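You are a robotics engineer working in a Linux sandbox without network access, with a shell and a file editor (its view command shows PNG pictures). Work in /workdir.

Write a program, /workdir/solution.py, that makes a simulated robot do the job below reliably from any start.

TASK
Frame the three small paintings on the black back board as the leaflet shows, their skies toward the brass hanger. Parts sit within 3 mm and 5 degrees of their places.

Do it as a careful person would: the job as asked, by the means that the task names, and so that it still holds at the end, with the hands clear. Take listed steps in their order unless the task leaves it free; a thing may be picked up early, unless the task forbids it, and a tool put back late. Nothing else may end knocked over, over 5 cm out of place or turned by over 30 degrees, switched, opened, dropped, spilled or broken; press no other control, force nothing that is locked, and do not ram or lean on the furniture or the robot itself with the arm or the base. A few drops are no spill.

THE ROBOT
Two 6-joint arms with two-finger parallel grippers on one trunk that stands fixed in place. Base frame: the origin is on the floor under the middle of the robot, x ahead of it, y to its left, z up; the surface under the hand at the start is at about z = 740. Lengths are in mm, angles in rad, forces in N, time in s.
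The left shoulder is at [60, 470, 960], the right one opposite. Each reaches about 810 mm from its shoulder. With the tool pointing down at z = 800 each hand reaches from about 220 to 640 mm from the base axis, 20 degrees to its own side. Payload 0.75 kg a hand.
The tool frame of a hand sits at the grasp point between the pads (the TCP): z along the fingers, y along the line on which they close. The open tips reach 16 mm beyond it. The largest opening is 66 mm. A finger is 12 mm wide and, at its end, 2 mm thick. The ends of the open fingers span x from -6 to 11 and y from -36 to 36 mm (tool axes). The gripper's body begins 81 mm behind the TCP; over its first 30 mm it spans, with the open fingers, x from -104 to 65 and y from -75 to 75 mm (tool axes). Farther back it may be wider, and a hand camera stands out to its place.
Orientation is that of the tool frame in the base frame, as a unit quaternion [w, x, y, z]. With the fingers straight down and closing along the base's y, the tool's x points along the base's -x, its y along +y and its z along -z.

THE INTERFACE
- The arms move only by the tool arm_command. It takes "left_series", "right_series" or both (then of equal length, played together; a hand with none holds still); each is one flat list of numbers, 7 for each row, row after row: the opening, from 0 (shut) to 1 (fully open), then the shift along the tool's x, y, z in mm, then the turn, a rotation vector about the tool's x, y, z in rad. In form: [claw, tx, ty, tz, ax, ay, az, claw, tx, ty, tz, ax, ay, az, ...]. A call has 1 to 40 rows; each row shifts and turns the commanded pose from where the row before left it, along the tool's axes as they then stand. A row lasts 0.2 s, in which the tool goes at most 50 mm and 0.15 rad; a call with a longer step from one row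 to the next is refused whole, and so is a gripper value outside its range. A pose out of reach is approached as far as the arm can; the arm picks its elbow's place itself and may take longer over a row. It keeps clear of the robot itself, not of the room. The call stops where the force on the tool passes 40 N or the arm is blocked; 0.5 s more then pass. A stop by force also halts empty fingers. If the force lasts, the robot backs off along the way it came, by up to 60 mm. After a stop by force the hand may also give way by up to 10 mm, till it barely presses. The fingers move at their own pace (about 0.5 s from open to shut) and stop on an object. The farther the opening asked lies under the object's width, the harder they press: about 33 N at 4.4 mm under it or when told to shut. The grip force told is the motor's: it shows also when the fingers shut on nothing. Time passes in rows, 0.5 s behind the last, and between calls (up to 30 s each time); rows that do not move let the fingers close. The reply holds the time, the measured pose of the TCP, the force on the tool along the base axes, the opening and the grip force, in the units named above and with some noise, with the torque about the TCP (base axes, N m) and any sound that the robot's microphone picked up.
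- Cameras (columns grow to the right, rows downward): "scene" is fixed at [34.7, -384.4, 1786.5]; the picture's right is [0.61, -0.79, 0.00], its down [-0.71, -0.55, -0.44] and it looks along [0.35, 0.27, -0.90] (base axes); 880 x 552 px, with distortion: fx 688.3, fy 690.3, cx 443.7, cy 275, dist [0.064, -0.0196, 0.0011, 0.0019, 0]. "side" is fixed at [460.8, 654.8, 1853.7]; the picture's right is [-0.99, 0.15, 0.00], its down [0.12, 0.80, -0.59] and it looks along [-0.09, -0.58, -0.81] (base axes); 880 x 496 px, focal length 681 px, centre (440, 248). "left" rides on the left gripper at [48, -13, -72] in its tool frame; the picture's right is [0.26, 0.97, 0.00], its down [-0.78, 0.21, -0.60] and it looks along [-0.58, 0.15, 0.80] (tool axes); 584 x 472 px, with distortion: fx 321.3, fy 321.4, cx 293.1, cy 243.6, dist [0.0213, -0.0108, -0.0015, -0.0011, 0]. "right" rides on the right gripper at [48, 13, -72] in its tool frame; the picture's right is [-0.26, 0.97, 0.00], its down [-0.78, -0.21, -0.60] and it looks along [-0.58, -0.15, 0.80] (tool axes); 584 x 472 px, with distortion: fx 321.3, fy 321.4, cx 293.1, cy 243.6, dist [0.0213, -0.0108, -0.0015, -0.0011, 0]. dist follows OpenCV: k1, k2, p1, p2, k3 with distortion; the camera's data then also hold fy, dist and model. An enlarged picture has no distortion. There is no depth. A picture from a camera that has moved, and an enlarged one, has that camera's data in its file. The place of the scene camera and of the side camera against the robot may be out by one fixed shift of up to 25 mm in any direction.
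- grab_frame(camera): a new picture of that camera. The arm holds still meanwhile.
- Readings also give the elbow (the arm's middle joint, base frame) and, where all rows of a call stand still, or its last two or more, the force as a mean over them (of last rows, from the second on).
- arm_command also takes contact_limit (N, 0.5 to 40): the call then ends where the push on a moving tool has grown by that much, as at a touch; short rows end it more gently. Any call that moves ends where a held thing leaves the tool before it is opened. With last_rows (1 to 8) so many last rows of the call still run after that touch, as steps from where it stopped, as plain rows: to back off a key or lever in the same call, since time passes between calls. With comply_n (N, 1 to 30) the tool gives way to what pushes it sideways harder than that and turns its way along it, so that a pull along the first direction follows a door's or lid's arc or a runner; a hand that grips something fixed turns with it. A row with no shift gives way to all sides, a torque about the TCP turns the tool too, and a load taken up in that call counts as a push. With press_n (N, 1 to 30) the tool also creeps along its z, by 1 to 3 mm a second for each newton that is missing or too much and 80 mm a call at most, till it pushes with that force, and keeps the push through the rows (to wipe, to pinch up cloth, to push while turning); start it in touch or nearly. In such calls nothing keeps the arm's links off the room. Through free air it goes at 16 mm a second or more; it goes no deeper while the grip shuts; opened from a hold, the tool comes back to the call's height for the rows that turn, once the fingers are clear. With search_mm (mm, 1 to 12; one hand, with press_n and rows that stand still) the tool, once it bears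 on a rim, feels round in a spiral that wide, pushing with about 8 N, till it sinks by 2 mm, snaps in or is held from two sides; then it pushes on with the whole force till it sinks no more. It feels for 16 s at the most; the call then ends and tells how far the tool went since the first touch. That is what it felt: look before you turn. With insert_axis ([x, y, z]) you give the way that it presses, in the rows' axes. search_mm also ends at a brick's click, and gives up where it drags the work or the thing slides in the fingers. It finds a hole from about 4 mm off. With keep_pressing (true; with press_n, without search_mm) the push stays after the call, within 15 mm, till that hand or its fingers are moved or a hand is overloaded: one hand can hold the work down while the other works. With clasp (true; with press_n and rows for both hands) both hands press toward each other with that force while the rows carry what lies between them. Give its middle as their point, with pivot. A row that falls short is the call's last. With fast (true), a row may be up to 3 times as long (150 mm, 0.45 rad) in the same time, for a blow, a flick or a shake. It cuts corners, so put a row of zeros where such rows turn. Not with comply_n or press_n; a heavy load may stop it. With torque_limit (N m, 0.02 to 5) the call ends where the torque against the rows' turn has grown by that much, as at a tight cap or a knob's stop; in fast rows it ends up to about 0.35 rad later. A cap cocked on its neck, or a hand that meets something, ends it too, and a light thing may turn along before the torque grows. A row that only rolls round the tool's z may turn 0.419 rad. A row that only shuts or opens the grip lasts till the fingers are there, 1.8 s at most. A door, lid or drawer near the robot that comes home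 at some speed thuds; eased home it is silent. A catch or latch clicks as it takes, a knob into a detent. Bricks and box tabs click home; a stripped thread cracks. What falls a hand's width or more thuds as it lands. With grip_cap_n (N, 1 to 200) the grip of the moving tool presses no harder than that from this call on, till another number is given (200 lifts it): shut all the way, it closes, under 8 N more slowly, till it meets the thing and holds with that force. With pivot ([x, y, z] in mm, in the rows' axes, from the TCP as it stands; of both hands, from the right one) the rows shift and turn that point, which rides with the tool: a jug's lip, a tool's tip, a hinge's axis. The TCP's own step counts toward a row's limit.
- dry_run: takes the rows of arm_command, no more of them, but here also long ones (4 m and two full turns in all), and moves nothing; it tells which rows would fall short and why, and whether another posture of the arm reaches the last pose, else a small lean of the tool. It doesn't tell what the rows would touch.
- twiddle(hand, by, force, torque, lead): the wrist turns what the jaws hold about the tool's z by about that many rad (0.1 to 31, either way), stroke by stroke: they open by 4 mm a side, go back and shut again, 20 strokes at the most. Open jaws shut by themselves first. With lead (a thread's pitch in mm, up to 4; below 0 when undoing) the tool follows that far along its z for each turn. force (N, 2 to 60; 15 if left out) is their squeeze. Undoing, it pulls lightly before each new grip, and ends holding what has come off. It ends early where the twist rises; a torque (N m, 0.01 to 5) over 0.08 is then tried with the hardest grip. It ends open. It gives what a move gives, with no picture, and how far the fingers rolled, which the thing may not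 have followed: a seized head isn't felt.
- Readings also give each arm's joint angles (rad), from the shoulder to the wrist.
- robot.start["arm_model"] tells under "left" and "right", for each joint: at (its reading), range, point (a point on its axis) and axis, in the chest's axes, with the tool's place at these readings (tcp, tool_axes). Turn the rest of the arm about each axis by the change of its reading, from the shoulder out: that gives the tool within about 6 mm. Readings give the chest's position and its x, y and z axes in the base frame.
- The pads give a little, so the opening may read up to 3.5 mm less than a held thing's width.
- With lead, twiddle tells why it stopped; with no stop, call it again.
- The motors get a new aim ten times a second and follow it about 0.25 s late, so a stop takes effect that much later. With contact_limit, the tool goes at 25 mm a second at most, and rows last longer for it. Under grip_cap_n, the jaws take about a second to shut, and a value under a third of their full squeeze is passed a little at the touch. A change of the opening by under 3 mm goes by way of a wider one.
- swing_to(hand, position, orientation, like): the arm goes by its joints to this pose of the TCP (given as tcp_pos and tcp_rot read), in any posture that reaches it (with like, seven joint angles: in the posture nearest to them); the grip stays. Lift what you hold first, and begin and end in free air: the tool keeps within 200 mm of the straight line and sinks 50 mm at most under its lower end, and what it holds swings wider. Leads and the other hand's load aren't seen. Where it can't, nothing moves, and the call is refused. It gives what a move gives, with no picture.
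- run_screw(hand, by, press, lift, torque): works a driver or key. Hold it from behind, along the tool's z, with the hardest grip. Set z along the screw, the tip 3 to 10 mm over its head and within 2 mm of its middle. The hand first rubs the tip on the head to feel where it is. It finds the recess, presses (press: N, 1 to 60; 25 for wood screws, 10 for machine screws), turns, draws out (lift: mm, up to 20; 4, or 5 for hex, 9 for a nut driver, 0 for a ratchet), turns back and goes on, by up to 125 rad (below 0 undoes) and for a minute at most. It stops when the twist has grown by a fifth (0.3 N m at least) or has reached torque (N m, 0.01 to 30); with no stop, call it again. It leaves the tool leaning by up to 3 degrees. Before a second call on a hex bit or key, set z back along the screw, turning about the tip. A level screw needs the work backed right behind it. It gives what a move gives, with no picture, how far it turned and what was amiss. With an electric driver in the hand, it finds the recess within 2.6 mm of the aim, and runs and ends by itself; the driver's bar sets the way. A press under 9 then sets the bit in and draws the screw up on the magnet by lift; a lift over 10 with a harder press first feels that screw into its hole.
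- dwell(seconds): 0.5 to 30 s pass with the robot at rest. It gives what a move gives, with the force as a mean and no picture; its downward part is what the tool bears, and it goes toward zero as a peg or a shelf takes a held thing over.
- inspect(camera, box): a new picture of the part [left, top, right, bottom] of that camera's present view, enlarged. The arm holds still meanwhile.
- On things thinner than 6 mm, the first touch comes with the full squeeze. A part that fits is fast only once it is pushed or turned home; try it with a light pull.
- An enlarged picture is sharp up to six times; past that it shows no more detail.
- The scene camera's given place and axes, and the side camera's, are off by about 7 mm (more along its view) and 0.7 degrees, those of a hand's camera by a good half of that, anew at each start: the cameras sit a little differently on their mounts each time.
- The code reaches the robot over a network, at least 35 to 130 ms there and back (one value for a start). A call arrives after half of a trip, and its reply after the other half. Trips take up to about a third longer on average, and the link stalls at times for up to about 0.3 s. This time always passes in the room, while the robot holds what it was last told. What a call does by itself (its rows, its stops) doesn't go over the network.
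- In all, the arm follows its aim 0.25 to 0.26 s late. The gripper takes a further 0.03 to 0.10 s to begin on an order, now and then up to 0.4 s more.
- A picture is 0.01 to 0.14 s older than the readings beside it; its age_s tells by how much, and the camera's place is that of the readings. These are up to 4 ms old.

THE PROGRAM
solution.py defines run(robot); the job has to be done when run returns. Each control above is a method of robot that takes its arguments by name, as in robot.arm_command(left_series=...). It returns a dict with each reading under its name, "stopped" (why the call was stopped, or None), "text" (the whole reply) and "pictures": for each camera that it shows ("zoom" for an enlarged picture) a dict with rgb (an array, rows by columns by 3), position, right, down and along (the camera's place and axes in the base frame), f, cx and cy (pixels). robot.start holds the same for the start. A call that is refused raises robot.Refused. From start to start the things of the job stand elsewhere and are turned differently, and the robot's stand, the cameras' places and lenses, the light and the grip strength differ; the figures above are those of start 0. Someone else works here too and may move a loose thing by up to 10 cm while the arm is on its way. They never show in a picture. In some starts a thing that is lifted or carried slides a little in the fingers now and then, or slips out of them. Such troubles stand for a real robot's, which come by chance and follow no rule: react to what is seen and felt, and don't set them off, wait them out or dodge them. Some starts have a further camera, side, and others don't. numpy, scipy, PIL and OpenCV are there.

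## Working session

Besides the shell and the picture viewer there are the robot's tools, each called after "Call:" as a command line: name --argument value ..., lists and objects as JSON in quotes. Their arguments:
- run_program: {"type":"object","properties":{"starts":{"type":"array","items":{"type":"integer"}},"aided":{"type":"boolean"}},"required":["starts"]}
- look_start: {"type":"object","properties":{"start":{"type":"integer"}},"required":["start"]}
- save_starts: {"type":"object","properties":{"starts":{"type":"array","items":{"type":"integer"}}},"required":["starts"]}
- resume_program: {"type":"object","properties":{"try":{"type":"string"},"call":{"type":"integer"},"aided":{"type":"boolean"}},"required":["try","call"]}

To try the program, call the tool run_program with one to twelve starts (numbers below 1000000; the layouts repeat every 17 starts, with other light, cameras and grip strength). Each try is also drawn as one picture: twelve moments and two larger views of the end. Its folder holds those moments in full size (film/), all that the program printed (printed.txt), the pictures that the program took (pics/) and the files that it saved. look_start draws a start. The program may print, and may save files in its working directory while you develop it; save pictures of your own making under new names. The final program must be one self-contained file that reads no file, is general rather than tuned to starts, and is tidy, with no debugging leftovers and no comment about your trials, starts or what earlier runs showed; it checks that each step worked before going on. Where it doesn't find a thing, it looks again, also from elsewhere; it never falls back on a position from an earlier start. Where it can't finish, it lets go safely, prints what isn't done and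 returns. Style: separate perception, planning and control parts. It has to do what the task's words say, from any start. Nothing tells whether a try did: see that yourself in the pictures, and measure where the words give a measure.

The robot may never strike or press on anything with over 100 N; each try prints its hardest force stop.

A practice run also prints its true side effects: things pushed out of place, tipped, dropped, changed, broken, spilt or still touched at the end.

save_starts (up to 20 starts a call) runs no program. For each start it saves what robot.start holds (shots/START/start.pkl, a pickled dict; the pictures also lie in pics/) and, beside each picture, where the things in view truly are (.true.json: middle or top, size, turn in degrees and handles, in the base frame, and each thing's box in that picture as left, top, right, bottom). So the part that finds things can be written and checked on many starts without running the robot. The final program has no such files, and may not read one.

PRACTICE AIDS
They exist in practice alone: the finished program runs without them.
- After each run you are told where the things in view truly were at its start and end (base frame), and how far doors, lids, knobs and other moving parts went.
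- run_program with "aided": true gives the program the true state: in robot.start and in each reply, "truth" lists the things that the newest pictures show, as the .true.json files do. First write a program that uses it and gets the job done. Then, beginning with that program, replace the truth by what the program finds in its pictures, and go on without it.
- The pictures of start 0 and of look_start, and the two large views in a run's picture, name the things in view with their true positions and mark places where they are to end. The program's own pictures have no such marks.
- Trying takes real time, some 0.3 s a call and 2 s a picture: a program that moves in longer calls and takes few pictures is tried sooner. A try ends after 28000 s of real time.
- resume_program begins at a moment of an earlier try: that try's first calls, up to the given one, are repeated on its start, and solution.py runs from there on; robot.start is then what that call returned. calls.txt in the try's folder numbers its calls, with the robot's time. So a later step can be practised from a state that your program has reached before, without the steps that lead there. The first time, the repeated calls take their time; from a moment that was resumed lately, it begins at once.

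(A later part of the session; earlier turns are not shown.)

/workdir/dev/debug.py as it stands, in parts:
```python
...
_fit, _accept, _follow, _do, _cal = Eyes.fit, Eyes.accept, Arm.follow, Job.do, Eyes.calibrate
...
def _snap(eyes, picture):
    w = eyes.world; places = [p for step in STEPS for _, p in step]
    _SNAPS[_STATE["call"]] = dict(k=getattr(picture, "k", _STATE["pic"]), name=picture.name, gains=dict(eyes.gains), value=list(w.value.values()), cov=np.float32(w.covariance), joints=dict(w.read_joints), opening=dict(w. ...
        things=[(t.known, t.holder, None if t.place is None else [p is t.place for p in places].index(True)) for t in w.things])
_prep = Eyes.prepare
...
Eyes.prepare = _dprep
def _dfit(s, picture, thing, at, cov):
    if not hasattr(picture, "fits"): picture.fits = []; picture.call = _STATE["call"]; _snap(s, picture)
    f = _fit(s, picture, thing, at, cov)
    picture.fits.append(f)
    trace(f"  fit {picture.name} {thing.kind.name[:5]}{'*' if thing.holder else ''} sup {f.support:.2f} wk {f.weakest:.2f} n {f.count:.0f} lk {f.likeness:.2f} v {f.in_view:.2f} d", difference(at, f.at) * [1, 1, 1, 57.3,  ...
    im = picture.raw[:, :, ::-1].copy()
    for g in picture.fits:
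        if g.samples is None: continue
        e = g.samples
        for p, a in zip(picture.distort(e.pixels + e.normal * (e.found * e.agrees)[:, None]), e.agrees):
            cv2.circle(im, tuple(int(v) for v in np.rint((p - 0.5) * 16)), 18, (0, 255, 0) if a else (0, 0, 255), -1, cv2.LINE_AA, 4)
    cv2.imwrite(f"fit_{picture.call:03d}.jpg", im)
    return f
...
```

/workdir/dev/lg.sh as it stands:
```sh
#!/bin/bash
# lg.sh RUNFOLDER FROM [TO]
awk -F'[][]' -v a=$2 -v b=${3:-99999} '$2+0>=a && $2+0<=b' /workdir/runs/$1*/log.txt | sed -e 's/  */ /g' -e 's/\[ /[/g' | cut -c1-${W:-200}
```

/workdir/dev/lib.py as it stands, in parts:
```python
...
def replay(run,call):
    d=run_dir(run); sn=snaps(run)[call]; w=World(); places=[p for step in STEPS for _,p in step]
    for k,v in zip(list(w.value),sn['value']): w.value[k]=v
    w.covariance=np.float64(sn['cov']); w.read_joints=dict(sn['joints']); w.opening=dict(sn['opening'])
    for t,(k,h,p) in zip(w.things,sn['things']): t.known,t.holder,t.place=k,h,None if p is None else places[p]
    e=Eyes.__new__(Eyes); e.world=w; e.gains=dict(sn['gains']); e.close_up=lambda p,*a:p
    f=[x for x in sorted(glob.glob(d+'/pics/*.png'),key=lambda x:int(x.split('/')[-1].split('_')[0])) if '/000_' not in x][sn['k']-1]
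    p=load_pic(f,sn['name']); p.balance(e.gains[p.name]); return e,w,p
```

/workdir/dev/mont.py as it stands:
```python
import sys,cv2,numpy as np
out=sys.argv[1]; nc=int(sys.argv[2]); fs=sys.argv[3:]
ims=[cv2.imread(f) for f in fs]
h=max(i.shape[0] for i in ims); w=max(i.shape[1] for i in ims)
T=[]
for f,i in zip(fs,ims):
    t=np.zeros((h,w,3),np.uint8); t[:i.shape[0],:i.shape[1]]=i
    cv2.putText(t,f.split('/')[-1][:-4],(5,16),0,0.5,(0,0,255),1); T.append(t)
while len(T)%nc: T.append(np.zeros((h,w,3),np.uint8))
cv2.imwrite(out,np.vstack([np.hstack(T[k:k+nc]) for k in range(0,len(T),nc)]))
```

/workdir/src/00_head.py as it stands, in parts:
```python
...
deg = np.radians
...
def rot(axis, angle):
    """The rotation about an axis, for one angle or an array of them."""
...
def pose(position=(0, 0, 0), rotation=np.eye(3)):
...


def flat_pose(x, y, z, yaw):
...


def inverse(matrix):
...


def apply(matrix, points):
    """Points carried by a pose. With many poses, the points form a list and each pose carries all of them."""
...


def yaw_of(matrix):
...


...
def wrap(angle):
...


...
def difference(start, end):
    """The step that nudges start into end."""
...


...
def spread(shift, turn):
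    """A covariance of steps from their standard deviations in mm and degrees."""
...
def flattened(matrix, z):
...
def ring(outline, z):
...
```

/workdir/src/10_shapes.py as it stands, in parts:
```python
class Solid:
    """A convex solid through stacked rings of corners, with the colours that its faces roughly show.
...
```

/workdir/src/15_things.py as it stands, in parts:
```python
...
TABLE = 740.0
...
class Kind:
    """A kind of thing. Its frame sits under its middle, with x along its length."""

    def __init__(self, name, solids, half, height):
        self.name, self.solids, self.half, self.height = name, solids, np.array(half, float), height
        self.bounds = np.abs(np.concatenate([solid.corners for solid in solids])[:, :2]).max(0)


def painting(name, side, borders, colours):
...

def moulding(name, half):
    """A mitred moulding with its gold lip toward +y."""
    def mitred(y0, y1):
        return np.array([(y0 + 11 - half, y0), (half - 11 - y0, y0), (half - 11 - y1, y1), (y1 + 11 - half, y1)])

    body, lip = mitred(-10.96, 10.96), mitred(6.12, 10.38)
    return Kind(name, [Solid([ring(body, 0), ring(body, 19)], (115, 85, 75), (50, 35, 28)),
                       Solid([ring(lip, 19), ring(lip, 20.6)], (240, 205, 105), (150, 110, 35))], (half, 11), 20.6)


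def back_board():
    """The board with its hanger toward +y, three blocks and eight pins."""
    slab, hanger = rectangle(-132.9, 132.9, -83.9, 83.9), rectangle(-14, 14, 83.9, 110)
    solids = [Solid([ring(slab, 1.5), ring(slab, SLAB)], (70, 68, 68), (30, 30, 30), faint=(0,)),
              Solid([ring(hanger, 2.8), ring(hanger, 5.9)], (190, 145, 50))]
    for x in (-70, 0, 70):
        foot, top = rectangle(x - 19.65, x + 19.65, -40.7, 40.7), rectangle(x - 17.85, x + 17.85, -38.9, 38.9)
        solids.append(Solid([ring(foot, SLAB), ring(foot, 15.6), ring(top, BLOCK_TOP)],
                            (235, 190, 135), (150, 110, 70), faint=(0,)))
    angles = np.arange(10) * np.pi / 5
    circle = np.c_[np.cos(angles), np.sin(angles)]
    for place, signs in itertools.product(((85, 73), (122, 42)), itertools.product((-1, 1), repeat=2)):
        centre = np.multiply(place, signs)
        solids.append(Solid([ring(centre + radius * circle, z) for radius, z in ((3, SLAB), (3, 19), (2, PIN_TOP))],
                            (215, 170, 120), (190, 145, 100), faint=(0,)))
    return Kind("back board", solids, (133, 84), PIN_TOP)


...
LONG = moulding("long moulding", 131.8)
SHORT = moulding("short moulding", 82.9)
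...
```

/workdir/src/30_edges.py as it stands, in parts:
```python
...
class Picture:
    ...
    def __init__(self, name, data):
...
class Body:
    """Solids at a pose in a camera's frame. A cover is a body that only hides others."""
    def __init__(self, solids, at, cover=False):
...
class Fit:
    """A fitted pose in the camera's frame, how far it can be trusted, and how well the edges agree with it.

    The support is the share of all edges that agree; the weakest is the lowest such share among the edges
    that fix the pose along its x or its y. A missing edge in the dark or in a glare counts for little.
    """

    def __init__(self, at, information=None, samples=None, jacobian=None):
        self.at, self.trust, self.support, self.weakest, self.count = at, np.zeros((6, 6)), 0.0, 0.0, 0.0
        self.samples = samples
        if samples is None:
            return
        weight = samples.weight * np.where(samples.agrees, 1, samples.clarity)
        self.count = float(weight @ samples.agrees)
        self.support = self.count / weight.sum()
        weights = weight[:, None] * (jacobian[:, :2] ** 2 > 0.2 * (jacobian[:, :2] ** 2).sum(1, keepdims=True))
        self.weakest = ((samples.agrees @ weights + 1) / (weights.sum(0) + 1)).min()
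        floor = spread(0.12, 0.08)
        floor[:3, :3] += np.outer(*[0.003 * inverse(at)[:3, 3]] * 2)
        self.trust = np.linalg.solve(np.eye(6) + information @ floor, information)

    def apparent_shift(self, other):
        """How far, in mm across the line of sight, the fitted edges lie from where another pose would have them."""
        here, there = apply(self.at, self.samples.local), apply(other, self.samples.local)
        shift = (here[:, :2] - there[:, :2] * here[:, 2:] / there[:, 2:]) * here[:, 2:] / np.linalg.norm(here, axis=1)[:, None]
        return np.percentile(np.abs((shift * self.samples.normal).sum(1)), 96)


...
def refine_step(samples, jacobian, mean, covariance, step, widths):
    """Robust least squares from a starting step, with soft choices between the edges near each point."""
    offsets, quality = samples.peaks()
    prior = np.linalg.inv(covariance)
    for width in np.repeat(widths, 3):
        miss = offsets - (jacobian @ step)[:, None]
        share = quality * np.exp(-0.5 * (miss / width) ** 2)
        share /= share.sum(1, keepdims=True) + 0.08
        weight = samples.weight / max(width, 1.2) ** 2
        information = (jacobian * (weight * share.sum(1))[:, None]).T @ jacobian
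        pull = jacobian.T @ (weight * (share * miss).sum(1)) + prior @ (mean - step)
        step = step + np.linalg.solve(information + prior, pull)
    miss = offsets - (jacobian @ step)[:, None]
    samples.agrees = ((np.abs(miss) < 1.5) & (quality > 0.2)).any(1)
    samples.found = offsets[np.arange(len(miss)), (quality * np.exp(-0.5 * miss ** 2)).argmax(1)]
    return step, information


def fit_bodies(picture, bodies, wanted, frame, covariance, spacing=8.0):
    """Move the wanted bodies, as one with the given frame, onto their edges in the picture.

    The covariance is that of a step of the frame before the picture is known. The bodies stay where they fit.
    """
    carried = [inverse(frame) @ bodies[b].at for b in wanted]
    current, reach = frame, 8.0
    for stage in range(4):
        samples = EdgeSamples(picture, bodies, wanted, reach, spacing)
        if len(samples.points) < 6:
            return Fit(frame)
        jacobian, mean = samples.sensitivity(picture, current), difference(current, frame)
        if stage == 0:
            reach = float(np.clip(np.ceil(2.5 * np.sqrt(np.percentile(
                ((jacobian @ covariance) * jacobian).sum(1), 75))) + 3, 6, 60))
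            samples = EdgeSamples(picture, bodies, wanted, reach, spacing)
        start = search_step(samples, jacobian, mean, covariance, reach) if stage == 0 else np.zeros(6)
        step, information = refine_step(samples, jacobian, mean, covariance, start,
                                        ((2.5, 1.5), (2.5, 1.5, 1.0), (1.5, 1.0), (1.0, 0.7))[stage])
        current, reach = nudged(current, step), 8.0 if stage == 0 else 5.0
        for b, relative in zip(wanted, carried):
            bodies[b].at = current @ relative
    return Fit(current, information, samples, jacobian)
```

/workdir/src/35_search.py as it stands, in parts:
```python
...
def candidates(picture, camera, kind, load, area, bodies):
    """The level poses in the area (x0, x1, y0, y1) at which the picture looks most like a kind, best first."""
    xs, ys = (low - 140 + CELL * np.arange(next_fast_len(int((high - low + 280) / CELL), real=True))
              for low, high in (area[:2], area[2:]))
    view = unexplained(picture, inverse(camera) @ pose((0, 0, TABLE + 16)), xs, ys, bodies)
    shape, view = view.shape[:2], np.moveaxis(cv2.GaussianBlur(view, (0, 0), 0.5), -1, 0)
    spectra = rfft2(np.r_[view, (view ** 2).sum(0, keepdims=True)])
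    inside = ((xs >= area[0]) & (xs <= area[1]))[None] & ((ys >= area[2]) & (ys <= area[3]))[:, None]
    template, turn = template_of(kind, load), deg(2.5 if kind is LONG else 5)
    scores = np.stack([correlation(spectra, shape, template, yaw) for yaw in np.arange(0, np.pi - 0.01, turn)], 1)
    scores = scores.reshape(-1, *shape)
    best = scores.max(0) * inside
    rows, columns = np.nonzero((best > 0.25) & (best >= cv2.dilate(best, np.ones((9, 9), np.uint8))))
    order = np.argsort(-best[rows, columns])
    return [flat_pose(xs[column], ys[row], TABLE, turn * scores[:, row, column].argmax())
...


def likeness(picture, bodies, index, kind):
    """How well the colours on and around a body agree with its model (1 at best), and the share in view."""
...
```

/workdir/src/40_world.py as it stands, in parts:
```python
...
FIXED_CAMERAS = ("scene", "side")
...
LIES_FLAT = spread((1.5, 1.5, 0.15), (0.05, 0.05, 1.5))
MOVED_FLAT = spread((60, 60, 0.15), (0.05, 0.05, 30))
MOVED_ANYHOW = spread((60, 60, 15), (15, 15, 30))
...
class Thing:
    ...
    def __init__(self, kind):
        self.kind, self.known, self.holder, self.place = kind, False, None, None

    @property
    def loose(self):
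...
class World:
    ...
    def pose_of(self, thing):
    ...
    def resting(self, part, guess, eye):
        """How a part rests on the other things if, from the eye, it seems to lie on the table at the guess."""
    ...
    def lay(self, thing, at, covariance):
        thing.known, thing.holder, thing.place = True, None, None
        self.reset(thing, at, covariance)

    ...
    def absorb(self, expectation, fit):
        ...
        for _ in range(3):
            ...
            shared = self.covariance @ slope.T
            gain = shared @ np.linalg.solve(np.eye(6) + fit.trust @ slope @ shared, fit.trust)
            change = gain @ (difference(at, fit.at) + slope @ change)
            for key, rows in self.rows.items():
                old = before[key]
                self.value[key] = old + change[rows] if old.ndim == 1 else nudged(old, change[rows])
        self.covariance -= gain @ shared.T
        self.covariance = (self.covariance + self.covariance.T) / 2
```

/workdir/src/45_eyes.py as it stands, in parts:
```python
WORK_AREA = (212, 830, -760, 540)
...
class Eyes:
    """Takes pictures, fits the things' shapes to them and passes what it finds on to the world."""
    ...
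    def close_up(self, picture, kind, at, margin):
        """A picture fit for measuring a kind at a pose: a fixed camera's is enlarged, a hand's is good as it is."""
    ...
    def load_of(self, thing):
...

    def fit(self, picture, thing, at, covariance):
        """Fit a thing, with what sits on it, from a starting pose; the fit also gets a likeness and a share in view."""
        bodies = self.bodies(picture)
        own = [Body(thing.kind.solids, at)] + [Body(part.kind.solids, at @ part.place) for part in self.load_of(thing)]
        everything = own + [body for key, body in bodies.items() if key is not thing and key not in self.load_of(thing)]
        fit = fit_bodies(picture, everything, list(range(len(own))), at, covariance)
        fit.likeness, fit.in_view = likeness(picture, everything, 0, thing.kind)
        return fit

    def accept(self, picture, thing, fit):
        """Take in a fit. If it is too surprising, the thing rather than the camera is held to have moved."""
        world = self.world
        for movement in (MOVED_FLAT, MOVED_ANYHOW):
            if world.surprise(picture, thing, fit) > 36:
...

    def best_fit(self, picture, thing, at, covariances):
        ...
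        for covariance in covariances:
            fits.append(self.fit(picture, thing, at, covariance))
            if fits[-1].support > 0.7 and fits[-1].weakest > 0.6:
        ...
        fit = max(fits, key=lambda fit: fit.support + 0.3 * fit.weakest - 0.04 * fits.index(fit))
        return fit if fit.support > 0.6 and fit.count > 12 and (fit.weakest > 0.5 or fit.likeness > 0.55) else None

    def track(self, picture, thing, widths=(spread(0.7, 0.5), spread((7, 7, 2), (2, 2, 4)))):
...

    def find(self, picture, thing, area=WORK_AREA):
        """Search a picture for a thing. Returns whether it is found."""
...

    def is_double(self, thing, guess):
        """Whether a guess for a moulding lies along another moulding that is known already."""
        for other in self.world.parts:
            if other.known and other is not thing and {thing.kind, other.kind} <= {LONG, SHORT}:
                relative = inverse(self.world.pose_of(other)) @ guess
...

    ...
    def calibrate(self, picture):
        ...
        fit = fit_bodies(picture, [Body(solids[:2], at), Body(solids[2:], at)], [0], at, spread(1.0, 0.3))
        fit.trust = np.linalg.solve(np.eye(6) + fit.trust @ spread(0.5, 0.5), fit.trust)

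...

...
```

```bash
cd /workdir && W=330 dev/lg.sh 024_start53 395 434 | tail -14; echo; W=200 dev/lg.sh 024_start39 52 58; echo;  W=200 dev/lg.sh 024_start41 224 229; echo; grep -h "fit \(left\|right\)" runs/02[34]*/log.txt | grep -v '\*' | awk '{for(i=1;i<=NF;i++){if($i=="sup")s=$(i+1); if($i=="wk")w=$(i+1)}; if(s>0.6 && w<0.55) print}' | sed 's/  */ /g' | cut -c1-130
```

```text
[419] fit right back sup 0.95 wk 0.94 n 213 lk 0.90 v 0.30 d [-0.16 0.22 -0.03 0.32 -0.35 -0.03]
[419] surprise 4 sd [0.53 0.58 0.18 0.06 0.05 0.1 ] err [2.1 -8.9 -0.3 -0.1 0.1 -1. ]
[419] fit right short sup 1.00 wk 0.92 n 76 lk 0.84 v 0.77 d [-0.01 0.03 2.33 -0.47 0.13 -0.08]
[419] SEAT right short moulding True shift 0.2
[419] MOVE short moulding right lean 18 off -35 cost 12.7 (array([540., -285.]), np.float64(68.0))
[420] mv r n21 to [573. -166. 880.] miss [1.7 -0.2 -1. ] dq [-95 558 -1038 308 409 1271] e [-0.6 21.6 -39.3 -3.8 24.5 11.1]
[421] fit right short sup 1.00 wk 1.00 n 69 lk 0.61 v 0.78 d [0.2 -0.53 0.9 -0.09 -0.03 0.06]
[421] surprise 1 sd [0.7 0.51 0.14 0.05 0.05 0.11] err [-1.4 8.4 0.1 -0. -0. -0.7]
[422] mv r n4 to [587. -159. 800.] miss [0.6 2. -0.6] dq [1 167 -64 7 -108 -37] e [2.3 6.6 -10.8 0.7 -0.3 -1.7]
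[423] fit right short sup 0.99 wk 0.99 n 66 lk 0.56 v 0.70 d [1.07 -0.99 0.52 0.07 -0.09 0.04]
[423] surprise 5 sd [0.69 0.48 0.14 0.05 0.05 0.11] err [-1.3 8. 0. -0. -0. -0.6]
[424] mv r n2 to [588. -158. 784.] miss [-0.4 -0.3 -3.1] dq [-1 24 3 0 -23 -4] e [-0.1 3.8 2.8 -0.2 -4.3 -0.3]
[433] creep False 9 z 761.0 -0.4,-0.3,19.9/2 -1.1,-0.6,15.7/2 -0.7,-0.5,15.6/-0 4.0,1.5,22.1/-5 0.6,-0.6,12.7/-4 1.7,0.2,14.6/-7 -0.3,-0.9,7.4/0 0.2,-0.7,7.1/1 0.1,-0.7,7.1/1 1.0,-0.5,7.8/-1
[433] PRINT Setback: the fingers did not get down around the short moulding.

[52] mv r n13 to [344. -249. 987.] miss [-0.9 -0.3 1. ] dq [-35 -348 65 -2 291 859] e [2.9 -4.6 2.3 -3.7 0.6 -2.2]
[54] mv l n28 to [537. 224. 880.] miss [-4.3 -0.5 -3.3] dq [1520 1149 -931 51 -224 282] e [0.6 -1.6 14.4 11.1 -0.5 -2.6]
[55] fit left lake sup 1.00 wk 1.00 n 54 lk 0.83 v 1.00 d [0.05 -0.11 -0.24 0.01 -0.03 0.04]
[55] surprise 0 sd [1.4 1.09 0.15 0.05 0.05 0.19] err [-4.2 -8.5 -0. 0. -0. 0.8]
[55] fit left field sup 1.00 wk 1.00 n 47 lk 0.70 v 1.00 d [0.07 0.12 0.04 0.05 0.11 0.07]
[55] surprise 0 sd [1.38 1.42 0.15 0.05 0.05 0.19] err [-6.8 -8.9 -0. -0. 0. 0.2]
[56] mv l n4 to [537. 224. 800.] miss [0.1 0.2 0.2] dq [-1 103 76 -10 -191 3] e [-1.6 0.2 -0.9 3.3 1.4 -8. ]
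[57] fit left lake sup 0.00 wk 0.02 n 0 lk 0.22 v 0.97 d [-0.09 0.01 0.07 0. 0. 0. ]
[57] fit left lake sup 0.04 wk 0.02 n 3 lk 0.36 v 0.86 d [7.47 12.1 -0.7 -1.23 -0.28 -3.91]
[57] PRINT Setback: the lake painting is not where it was seen.

[224] mv l n12 to [416. -58. 800.] miss [-0.1 1.2 -3.7] dq [0 -51 -5 14 54 -21] e [-0.5 7.2 -3.3 -0.1 4.6 -2. ]
[225] mv l n3 to [418. -59. 861.] miss [0.8 -0.2 1.4] dq [-3 -88 -46 30 105 -44] e [-1.3 -3.1 2.7 0.5 -5.2 -1. ]
[226] fit left back sup 0.99 wk 0.99 n 282 lk 0.86 v 0.51 d [0.25 -0.37 -0.08 0.19 0.08 -0.13]
[226] surprise 3 sd [0.93 0.51 0.14 0.04 0.04 0.12] err [5. 1.8 -0.1 -0. 0.1 -0.6]
[226] fit left field sup 0.99 wk 0.98 n 69 lk 0.80 v 1.00 d [-0.38 0.17 0.55 -0.22 0.09 0.02]
[226] SEAT left field painting True shift 0.5
[226] MOVE long moulding left lean 0 off -3 cost 3.0 place
[227] mv l n15 to [439. 290. 880.] miss [-1.5 -1.1 1.5] dq [-594 -544 834 246 91 -161] e [-3.7 -10.7 11.5 18.2 -10.8 -17.9]
[228] fit left long sup 0.48 wk 0.48 n 38 lk 0.38 v 0.67 d [-0.75 -1.98 1.23 -0.15 0.08 0.33]
[228] fit left long sup 0.50 wk 0.51 n 40 lk 0.38 v 0.66 d [-0.06 -2.12 2.63 -0.92 -0.22 0.35]
[228] PRINT Setback: the long moulding is not where it was seen.

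[58] fit left fores sup 0.79 wk 0.54 n 43 lk 0.65 v 0.81 d [-1.15 0.24 1.31 0.01 0.49 0.1 ]
[58] fit left fores sup 0.72 wk 0.54 n 38 lk 0.64 v 0.81 d [-0.77 0.29 2.06 -0.18 1.33 0.24]
[144] fit left field sup 0.76 wk 0.53 n 70 lk 0.77 v 0.99 d [ 0.31 -0. -0.1 0.02 0.19 -0.01]
[144] fit left field sup 0.79 wk 0.52 n 71 lk 0.77 v 0.99 d [ 0.27 0.06 -0.27 0.23 0.3 -0.04]
[134] fit left field sup 0.85 wk 0.52 n 68 lk 0.82 v 0.95 d [-0.19 0.03 0.09 0.24 0.87 0.31]
[35] fit right long sup 0.94 wk 0.15 n 91 lk 0.82 v 0.65 d [-0.13 11.08 1.21 -0.72 0.4 0.4 ]
[650] fit right short sup 0.86 wk 0.43 n 44 lk 0.66 v 0.82 d [ 3.16 1.87 -10.47 0.54 1.61 1.91]
[650] fit right short sup 0.95 wk 0.54 n 18 lk 0.00 v 0.11 d [ 0.27 12.16 17.55 -0.21 0.31 -0.84]
[650] fit right short sup 0.69 wk 0.15 n 42 lk 0.65 v 0.92 d [ 4.87 6.46 -5. 11.57 1.61 2.01]
[652] fit right short sup 0.95 wk 0.52 n 17 lk 0.27 v 0.13 d [-0.14 7.75 11.16 -0.13 -0.24 0.66]
[652] fit right short sup 0.91 wk 0.53 n 15 lk 0.37 v 0.12 d [ 1.09 -6.57 13.21 0.12 0.07 0.78]
[652] fit right short sup 0.88 wk 0.37 n 50 lk -0.19 v 0.69 d [ 2.42 0.1 28.3 2.08 0.27 -0.57]
[652] fit right short sup 0.64 wk 0.16 n 30 lk -0.18 v 0.79 d [ 0.17 9.25 19.29 5.86 -0.55 -0.36]
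[654] fit right short sup 0.80 wk 0.34 n 34 lk 0.59 v 1.00 d [-1.1 4.6 -4.85 -4.18 1.86 -3.19]
[654] fit right short sup 0.71 wk 0.29 n 17 lk 0.63 v 0.78 d [ 0.85 -3.33 -7.81 -4.51 -4.72 3.51]
[656] fit right short sup 0.83 wk 0.10 n 64 lk 0.55 v 0.97 d [ 2.23 7.83 -21.88 0.64 -0.41 0.6 ]
[660] fit right short sup 0.95 wk 0.51 n 17 lk 0.23 v 0.12 d [ 0.11 7.96 11.13 -0.13 0.19 -0.55]
[660] fit right short sup 0.77 wk 0.17 n 29 lk 0.71 v 0.69 d [ -3.24 -5.42 -18.04 -4.54 7.35 -8.96]
[731] fit right short sup 0.95 wk 0.50 n 17 lk 0.21 v 0.12 d [ 0.3 11.4 16.15 -0.19 0.36 -1. ]
[733] fit right short sup 0.95 wk 0.51 n 18 lk 0.25 v 0.13 d [-0.12 7.07 10.14 -0.12 -0.23 0.64]
[733] fit right short sup 0.91 wk 0.53 n 15 lk 0.36 v 0.13 d [ 1.29 -5.68 12.57 0.11 0.03 0.77]
[733] fit right short sup 0.64 wk 0.20 n 40 lk -0.41 v 0.81 d [ 0.89 0.13 -16. 5.41 -1.26 2.9 ]
[735] fit right short sup 0.80 wk 0.35 n 34 lk 0.55 v 1.00 d [ 4.01 0.89 1.02 -3.81 0.92 -3.69]
[735] fit right short sup 0.62 wk 0.41 n 27 lk 0.57 v 1.00 d [ 1.05 -0.07 3.67 0.57 -0.25 -3.88]
[735] fit right short sup 0.68 wk 0.39 n 11 lk 0.47 v 0.73 d [ 1.17 0.21 -3.15 20.2 -2.27 -0.61]
[737] fit right short sup 0.80 wk 0.10 n 62 lk 0.55 v 0.99 d [ 6.79 8.12 -20.92 0.73 -0.32 0.75]
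[739] fit right short sup 0.85 wk 0.54 n 16 lk 0.00 v 0.13 d [ 0.75 11.58 17.24 -0.21 0.9 -2.4 ]
[741] fit right short sup 0.91 wk 0.35 n 18 lk 0.21 v 0.13 d [ 0.02 7.36 10.26 -0.12 0.04 -0.11]
[741] fit right short sup 0.91 wk 0.53 n 15 lk 0.18 v 0.13 d [ 1.18 -6.05 12.67 0.12 -0.23 0.03]
[81] fit left field sup 0.85 wk 0.49 n 68 lk 0.79 v 0.93 d [ 0.02 -0.76 -0.01 0.28 1.09 0.11]
```

```bash
cd /workdir && python3 dev/mont.py v/a.png 2 runs/024_start53/fit_421.jpg runs/024_start53/fit_423.jpg runs/024_start41/fit_228.jpg runs/024_start38/fit_035.jpg; W=200 dev/lg.sh 024_start53 434 470 | grep -i "short\|MOVE\|creep"; W=200 dev/lg.sh 024_start41 229 250 | grep -i "long\|MOVE"
```

```text
[441] fit scene short sup 1.00 wk 1.00 n 71 lk 0.89 v 1.00 d [-0.19 -0.32 0.41 -0.41 0.01 -0.12]
[441] SEAT scene short moulding True shift 0.3
[442] fit scene short sup 0.99 wk 0.99 n 241 lk 0.93 v 1.00 d [-0.06 0.77 1.62 -0.3 0.04 -0.04]
[442] MOVE short moulding right lean -25 off -16 cost 12.7 (array([540., -285.]), np.float64(68.0))
[445] fit right short sup 1.00 wk 1.00 n 66 lk 0.85 v 0.64 d [-0.16 0.65 0.67 -0.16 0.01 0. ]
[447] fit right short sup 0.99 wk 0.99 n 84 lk 0.89 v 0.80 d [-0.01 -0.11 0.39 -0.1 -0.07 0.05]
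[458] creep True 10 z 763.0 -1.7,-1.6,19.5/6 0.3,0.2,18.4/3 0.1,0.1,17.1/2 -1.4,-0.9,9.4/10 0.7,-0.0,8.4/5 -0.8,-0.8,3.4/3 0.7,-0.1,5.8/0 0.8,-0.0,5.8/0 1.0,-0.1,3.5/1 1.1,-0.3,2.2/1 0.6,-0.4,-0.2/3
[460] fit right short* sup 0.85 wk 0.85 n 134 lk 0.74 v 0.76 d [1.26 0.43 -0.48 0.19 -0.03 0.05]
[463] fit right short* sup 0.93 wk 0.93 n 152 lk 0.72 v 0.76 d [0.25 -0.04 -0.39 0.31 -0.06 0.07]
[235] fit scene long sup 1.00 wk 1.00 n 151 lk 0.74 v 1.00 d [-0.04 -1.85 0.26 -0.94 -0.26 0.29]
[236] fit scene long sup 1.00 wk 1.00 n 185 lk 0.90 v 1.00 d [-0.4 0.34 1. -0.15 -0.18 0.08]
[238] MOVE long moulding left lean 0 off 3 cost 3.0 place
[240] fit left long sup 0.87 wk 0.87 n 70 lk 0.71 v 0.67 d [-0.27 -0.06 1.22 -0.05 0.01 -0.01]
[242] fit left long sup 0.69 wk 0.69 n 31 lk 0.62 v 0.67 d [-0.19 0.35 0.7 -0.24 -0.02 -0.03]
[242] fit left long sup 0.68 wk 0.69 n 31 lk 0.61 v 0.66 d [-1.55 0.24 1.3 -0.33 -0.18 -0.03]
```

View /workdir/v/a.png

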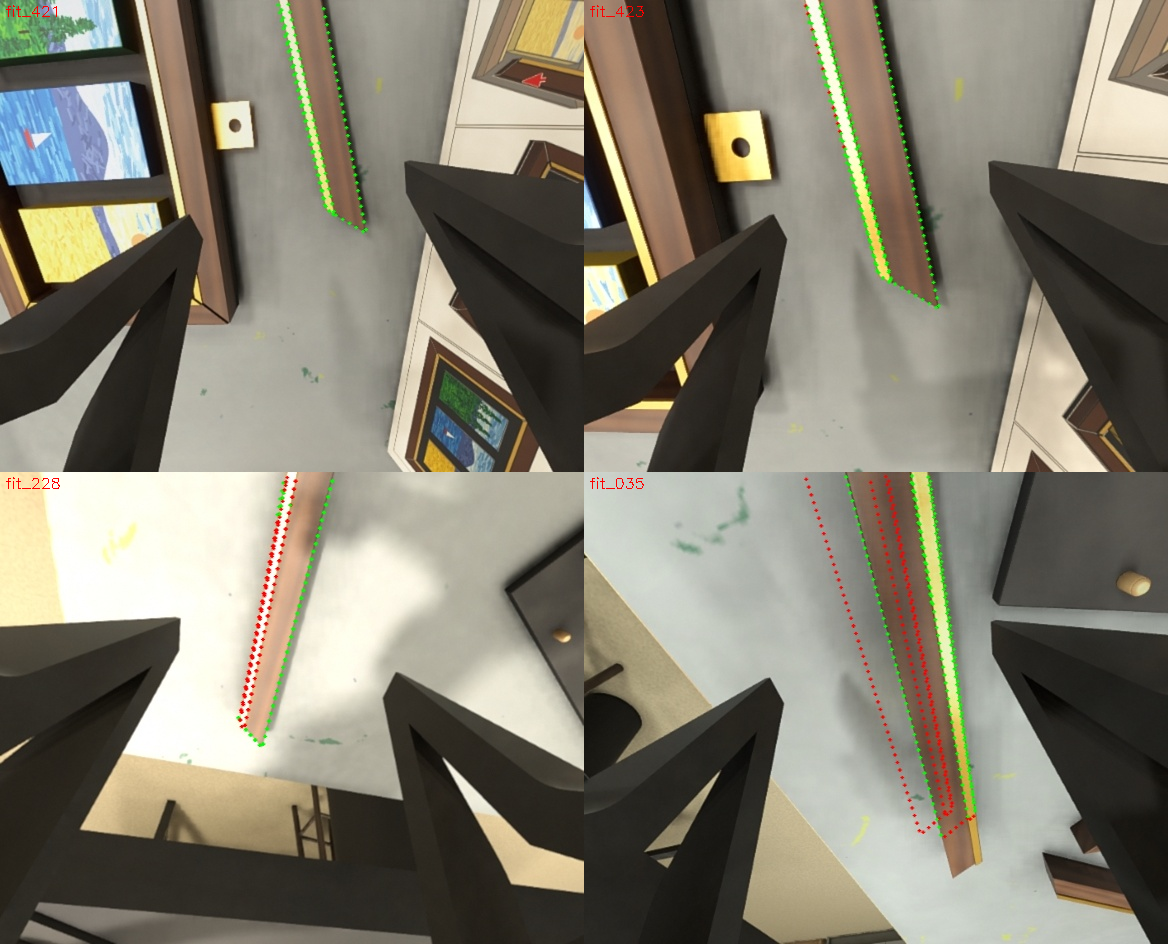

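```bash
cd /workdir && cp -r src /tmp/src_024 && cat dev/t7.py && python3 - <<'E'
import re
def sub(f,a,b,n=1):
    s=open('src/'+f).read(); assert s.count(a)>=1,(f,a); assert n==0 or s.count(a)==n,(f,a,s.count(a)); open('src/'+f,'w').write(s.replace(a,b))
# ---- kinds
sub('15_things.py','''    """A kind of thing. Its frame sits under its middle, with x along its length."""
''','''    """A kind of thing, lying one way up. Its frame sits under its middle, with x along its length."""
''')
sub('15_things.py','''for solid in solids])[:, :2]).max(0)
''','''for solid in solids])[:, :2]).max(0)
        self.upright, self.rolled = self, []
''')
s=open('src/15_things.py').read(); a=s.index('def moulding('); b=s.index('def back_board')
s=s[:a]+'''def moulding(name, half):
    """A mitred moulding with its gold lip toward +y.

    After a fall it may lie on its outer side, its inner side or its face. Each of these rolled kinds comes
    a quarter turn nearer to upright when it is tipped toward its +y.
    """
    def mitred(y0, y1):
        return np.array([(y0 + 11 - half, y0), (half - 11 - y0, y0), (half - 11 - y1, y1), (y1 + 11 - half, y1)])

    def lying(frame, half_width, height):
        pieces = ((mitred(-10.96, 10.96), (0, 19), (115, 85, 75), (50, 35, 28)),
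                  (mitred(6.12, 10.38), (19, 20.6), (240, 205, 105), (150, 110, 35)))
        return Kind(name, [Solid([apply(frame, ring(outline, z)) for z in levels], top, side)
                           for outline, levels, top, side in pieces], (half, half_width), height)

    kind = lying(np.eye(4), 11, 20.6)
    kind.rolled = [lying(pose((0, 9.5, 11), rot("x", deg(90))), 9.5, 22),
                   lying(pose((0, 9.5, 11), rot("x", deg(90)) @ rot("z", np.pi)), 9.5, 22),
                   lying(pose((0, -0.9, 20), rot("x", deg(5.3)) @ rot("y", np.pi)), 11, 21)]
    for rolled in kind.rolled:
        rolled.upright = kind
    return kind


'''+s[b:]
open('src/15_things.py','w').write(s)
sub('35_search.py','2.5 if kind is LONG else 5','2.5 if kind.upright is LONG else 5')
# ---- fit: what the prior held back
sub('30_edges.py','''    def __init__(self, at, information=None, samples=None, jacobian=None):
        self.at, self.trust, self.support, self.weakest, self.count = at, np.zeros((6, 6)), 0.0, 0.0, 0.0
        self.samples = samples
''','''    def __init__(self, at, trust=np.zeros((6, 6)), pull=np.zeros(6), samples=None, jacobian=None):
        self.at, self.trust, self.pull, self.samples = at, trust, pull, samples
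        self.support, self.weakest, self.count = 0.0, 0.0, 0.0
''')
sub('30_edges.py','''        self.trust = np.linalg.solve(np.eye(6) + information @ floor, information)
''','''        self.weaken(floor)

    def weaken(self, covariance):
        """Allow for a further error of the fit."""
        share = np.linalg.inv(np.eye(6) + self.trust @ covariance)
        self.trust, self.pull = share @ self.trust, share @ self.pull
''')
sub('30_edges.py','''    The support is the share''','''    The pull is how hard the edges still draw the pose against the prior of the fit.
    The support is the share''')
sub('30_edges.py','return step, information\n','return step, information, prior @ (step - mean)\n')
sub('30_edges.py','''        step, information = refine_step(samples, jacobian, mean, covariance, start,
                                        ((2.5''','''        step, trust, pull = refine_step(samples, jacobian, mean, covariance, start,
                                        ((2.5''')
sub('30_edges.py','Fit(current, information, samples, jacobian)','Fit(current, trust, pull, samples, jacobian)')
sub('40_world.py','''            gain = shared @ np.linalg.solve(np.eye(6) + fit.trust @ slope @ shared, fit.trust)
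            change = gain @ (difference(at, fit.at) + slope @ change)
''','''            gain = shared @ np.linalg.inv(np.eye(6) + fit.trust @ slope @ shared)
            change = gain @ (fit.trust @ (difference(at, fit.at) + slope @ change) + fit.pull)
''')
sub('40_world.py','self.covariance -= gain @ shared.T','self.covariance -= gain @ fit.trust @ shared.T')
sub('45_eyes.py','fit.trust = np.linalg.solve(np.eye(6) + fit.trust @ spread(0.5, 0.5), fit.trust)','fit.weaken(spread(0.5, 0.5))')
# ---- held parts slide
sub('40_world.py','MOVED_FLAT = ','SLID_IN_HAND = spread((6, 0.7, 4), (1.5, 4, 1))\nMOVED_FLAT = ')
sub('45_eyes.py','for movement in (MOVED_FLAT, MOVED_ANYHOW):','for movement in (SLID_IN_HAND if thing.holder else MOVED_FLAT, MOVED_ANYHOW):')
sub('40_world.py','''        self.kind, self.known, self.holder, self.place = kind, False, None, None
''','''        self.kind, self.known, self.holder, self.place = kind, False, None, None
        self.seen_before = False
''')
sub('40_world.py','thing.known, thing.holder, thing.place = True, None, None','thing.known, thing.seen_before, thing.holder, thing.place = True, True, None, None')
# ---- eyes
sub('45_eyes.py','''    def fit(self, picture, thing, at, covariance):
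        """Fit a thing, with what sits on it, from a starting pose; the fit also gets a likeness and a share in view."""
        bodies = self.bodies(picture)
        own = [Body(thing.kind.solids, at)] + [Body(part.kind.solids, at @ part.place) for part in self.load_of(thing)]
        everything = own + [body for key, body in bodies.items() if key is not thing and key not in self.load_of(thing)]
        fit = fit_bodies(picture, everything, list(range(len(own))), at, covariance)
        fit.likeness, fit.in_view = likeness(picture, everything, 0, thing.kind)
        return fit
''','''    def others(self, picture, thing):
        return [body for key, body in self.bodies(picture).items() if key not in [thing] + self.load_of(thing)]

    def fit(self, picture, thing, kind, at, covariance):
        """Fit a thing, with what sits on it, from a starting pose. The fit also gets a likeness and a share in view."""
        own = [Body(kind.solids, at)] + [Body(part.kind.solids, at @ part.place) for part in self.load_of(thing)]
        everything = own + self.others(picture, thing)
        fit = fit_bodies(picture, everything, list(range(len(own))), at, covariance)
        fit.kind, (fit.likeness, fit.in_view) = kind, likeness(picture, everything, 0, kind)
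        return fit
''')
sub('45_eyes.py','fits.append(self.fit(picture, thing, at, covariance))','fits.append(self.fit(picture, thing, thing.kind, at, covariance))')
sub('45_eyes.py','''        return fit if fit.support > 0.6 and fit.count > 12 and (fit.weakest > 0.5 or fit.likeness > 0.55) else None
''','''        least = 0.5 if fit.likeness < 0.55 else 0.35 if thing.loose and thing is not self.world.board else 0
        return fit if fit.support > 0.6 and fit.count > 12 and fit.weakest > least else None
''')
s=open('src/45_eyes.py').read(); a=s.index('    def find('); b=s.index('    def is_double')
s=s[:a]+'''    def identify(self, picture, thing, at, covariance):
        """The best fit near a pose, either way round. A thing that has been seen before may have rolled over since."""
        upright, fits = thing.kind.upright, []
        for kind in [upright] + upright.rolled * thing.seen_before:
            if not any(fit.support > 0.9 and fit.weakest > 0.8 and fit.likeness > 0.75 for fit in fits[:2]):
                fits += [self.fit(picture, thing, kind, at @ flat_pose(0, 0, 0, flip), covariance) for flip in (0, np.pi)]
        return max(fits, key=lambda fit: fit.support * fit.weakest * fit.likeness)

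    def find(self, picture, thing, area=WORK_AREA):
        """Search a picture for a thing. Returns whether it is found."""
        world, camera, upright = self.world, self.world.camera(picture), thing.kind.upright
        load = [(part.kind, part.place) for part in self.load_of(thing)]
        guesses = [guess for guess in candidates(picture, camera, upright, load, area, self.others(picture, thing))
                   if not self.is_double(thing, guess)]
        for guess in guesses[:6]:
            rest = guess if thing is world.board else world.resting(thing, guess, camera[:3, 3])
            perched, at = rest[2, 3] > TABLE + 1, inverse(camera) @ rest
            close = self.close_up(picture, upright, at, 25)
            tilt = (12, 3) if perched else (0.8, 0.8) if picture.name in FIXED_CAMERAS else (2, 2)
            fit = self.identify(close, thing, at, spread((5, 5, 8), (*tilt, 2.5)))
            found, shown = camera @ fit.at, fit.in_view > 0.7 or fit.count > 120
            agrees = fit.support > 0.65 and fit.weakest > 0.6 and fit.likeness > 0.55
            if shown and agrees and not self.is_double(thing, found):
                thing.kind = fit.kind
                if perched:
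                    world.lay(thing, found, spread((30, 30, 6), (12, 4, 10)))
                elif not thing.known or abs(wrap(yaw_of(found) - yaw_of(world.pose_of(thing)))) > deg(20):
                    world.lay(thing, flattened(found, TABLE), MOVED_FLAT)
                self.accept(close, thing, fit)
                return True
        return False

'''+s[b:]
open('src/45_eyes.py','w').write(s)
sub('45_eyes.py','{thing.kind, other.kind} <= {LONG, SHORT}','{thing.kind.upright, other.kind.upright} <= {LONG, SHORT}')
# debug
s=open('dev/debug.py').read()
s=s.replace('def _dfit(s, picture, thing, at, cov):','def _dfit(s, picture, thing, kind, at, cov):').replace('f = _fit(s, picture, thing, at, cov)','f = _fit(s, picture, thing, kind, at, cov)')
s=s.replace("{thing.kind.name[:5]}{'*' if thing.holder else ''}","{thing.kind.name[:5]}{'' if kind is kind.upright else '@%d' % kind.upright.rolled.index(kind)}{'*' if thing.holder else ''}")
s=s.replace("for t in w.things])","for t in w.things], rolled=[([t.kind.upright] + t.kind.upright.rolled).index(t.kind) for t in w.things])")
open('dev/debug.py','w').write(s)
s=open('dev/lib.py').read()
s=s.replace("    e=Eyes.__new__","    for t,r in zip(w.things,sn.get('rolled',[0]*8)): t.kind=([t.kind]+t.kind.rolled)[r]; t.seen_before=call>16\n    e=Eyes.__new__")
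open('dev/lib.py','w').write(s)
E
cat dev/t5.py dev/t4.py
```

```text
from lib import *
import re
# re-run every hand-camera fit of some runs: support with the true prior, and with the prior displaced
out=[]
for run in sys.argv[2:]:
    seen=set()
    for l in open(run_dir(run)+'/log.txt'):
        m=re.match(r'\[(\d+)\]\s+fit (left|right) (\w+) ?(\*?)',l)
        if not m or (m[1],m[3],m[4]) in seen or int(m[1])<45 or int(m[1]) not in snaps(run): continue
        seen.add((m[1],m[3],m[4]))
        if m[3]=='back' and int(m[1])%3: continue
        e,w,p=replay(run,int(m[1]))
        c=[t for t in w.things if t.kind.name.startswith(m[3]) and t.known and bool(t.holder)==bool(m[4]) and t.place is None and e.in_view(p,t)>0.5 or t.holder and m[4]]
        for t in c[:1]:
            at,doubt=w.expect(p,t)[0],w.doubt(p,t)
            f=e.fit(p,t,at,2*doubt+spread(0.7,0.5)); g=e.fit(p,t,at@pose((9,14,0),rot('z',0.1)),2*doubt+spread(0.7,0.5))
            out.append((run,int(m[1]),m[3]+m[4],f.support,f.weakest,f.likeness,g.support,g.weakest,g.likeness,difference(at,f.at)))
pickle.dump(out,open(sys.argv[1],'wb'))
for k in sorted({o[2] for o in out}):
    a=np.array([o[3:9] for o in out if o[2]==k]); print('%7s %3d'%(k,len(a)),'sup',np.percentile(a[:,0],(0,10,50)),'wk',np.percentile(a[:,1],(0,10,50)),'lk',np.percentile(a[:,2],(0,10,50)),'| wrong sup',np.percentile(a[:,3],(50,90,100)),'lk',np.percentile(a[:,5],(50,100)))
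from lib import *
run=sys.argv[1]
for call in map(int,sys.argv[2:]):
    e,w,p=replay(run,call); print(call,p.name,[t.kind.name for t in w.lost])
    _f=Eyes.fit
    def fit(s,pic,th,at,cov):
        f=_f(s,pic,th,at,cov); T=w.camera(pic)@f.at; print('  ',th.kind.name,T[:3,3].round(),np.degrees(yaw_of(T)).round(),'tilt %.0f sup %.2f wk %.2f n %.0f lk %.2f v %.2f'%(np.degrees(tilt_of(T)),f.support,f.weakest,f.count,f.likeness,f.in_view)); return f
    Eyes.fit=fit
    lost=w.lost; e.seek(p); Eyes.fit=_f
    for t in lost: print(t.kind.name,t.known,w.pose_of(t)[:3,3],np.degrees(yaw_of(w.pose_of(t))))
    print([(t['name'][:5],t['centre'],t['yaw']) for t in snaps(run)[call]['truth'] if 'long' in t['name']])
from lib import *
# rank of the true pose among the candidates in the first survey
for s,log in surveys():
    e=dict(log)['scene']; pic=Picture('scene',e['pictures']['scene']); pic.balance(table_gains(pic,pic.told,[]))
    TR=[truth_of(t) for t in e['truth']]; TR=[t for t in TR if t[0]]
    C=candidates(pic,pic.told,BOARD,[],WORK_AREA,[])[0]; T=[t for k,t in TR if k is BOARD][0]
    cam=pose((*(T-C)[:2,3],0))@pic.told
    bodies=[]; out=[]; t0=time.time()
    for kind in (BOARD,FOREST,LAKE,FIELD,LONG,LONG,SHORT,SHORT):
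        G=candidates(pic,cam,kind,[],WORK_AREA,bodies)
        hit=[(i,j) for i,g in enumerate(G) for j,(k,t) in enumerate(TR) if k is kind and distance_between(g,t)<20 and abs(np.sin(turn_between(g,t)))<0.15]
        if hit: i,j=hit[0]; k,t=TR.pop(j); bodies.append(Body(k.solids,inverse(cam)@t)); out.append(f'{i}/{len(G)}')
        else: out.append(f'MISS{kind.name[:4]}')
    print(s,*out,'%.1fs'%(time.time()-t0),flush=True)
```

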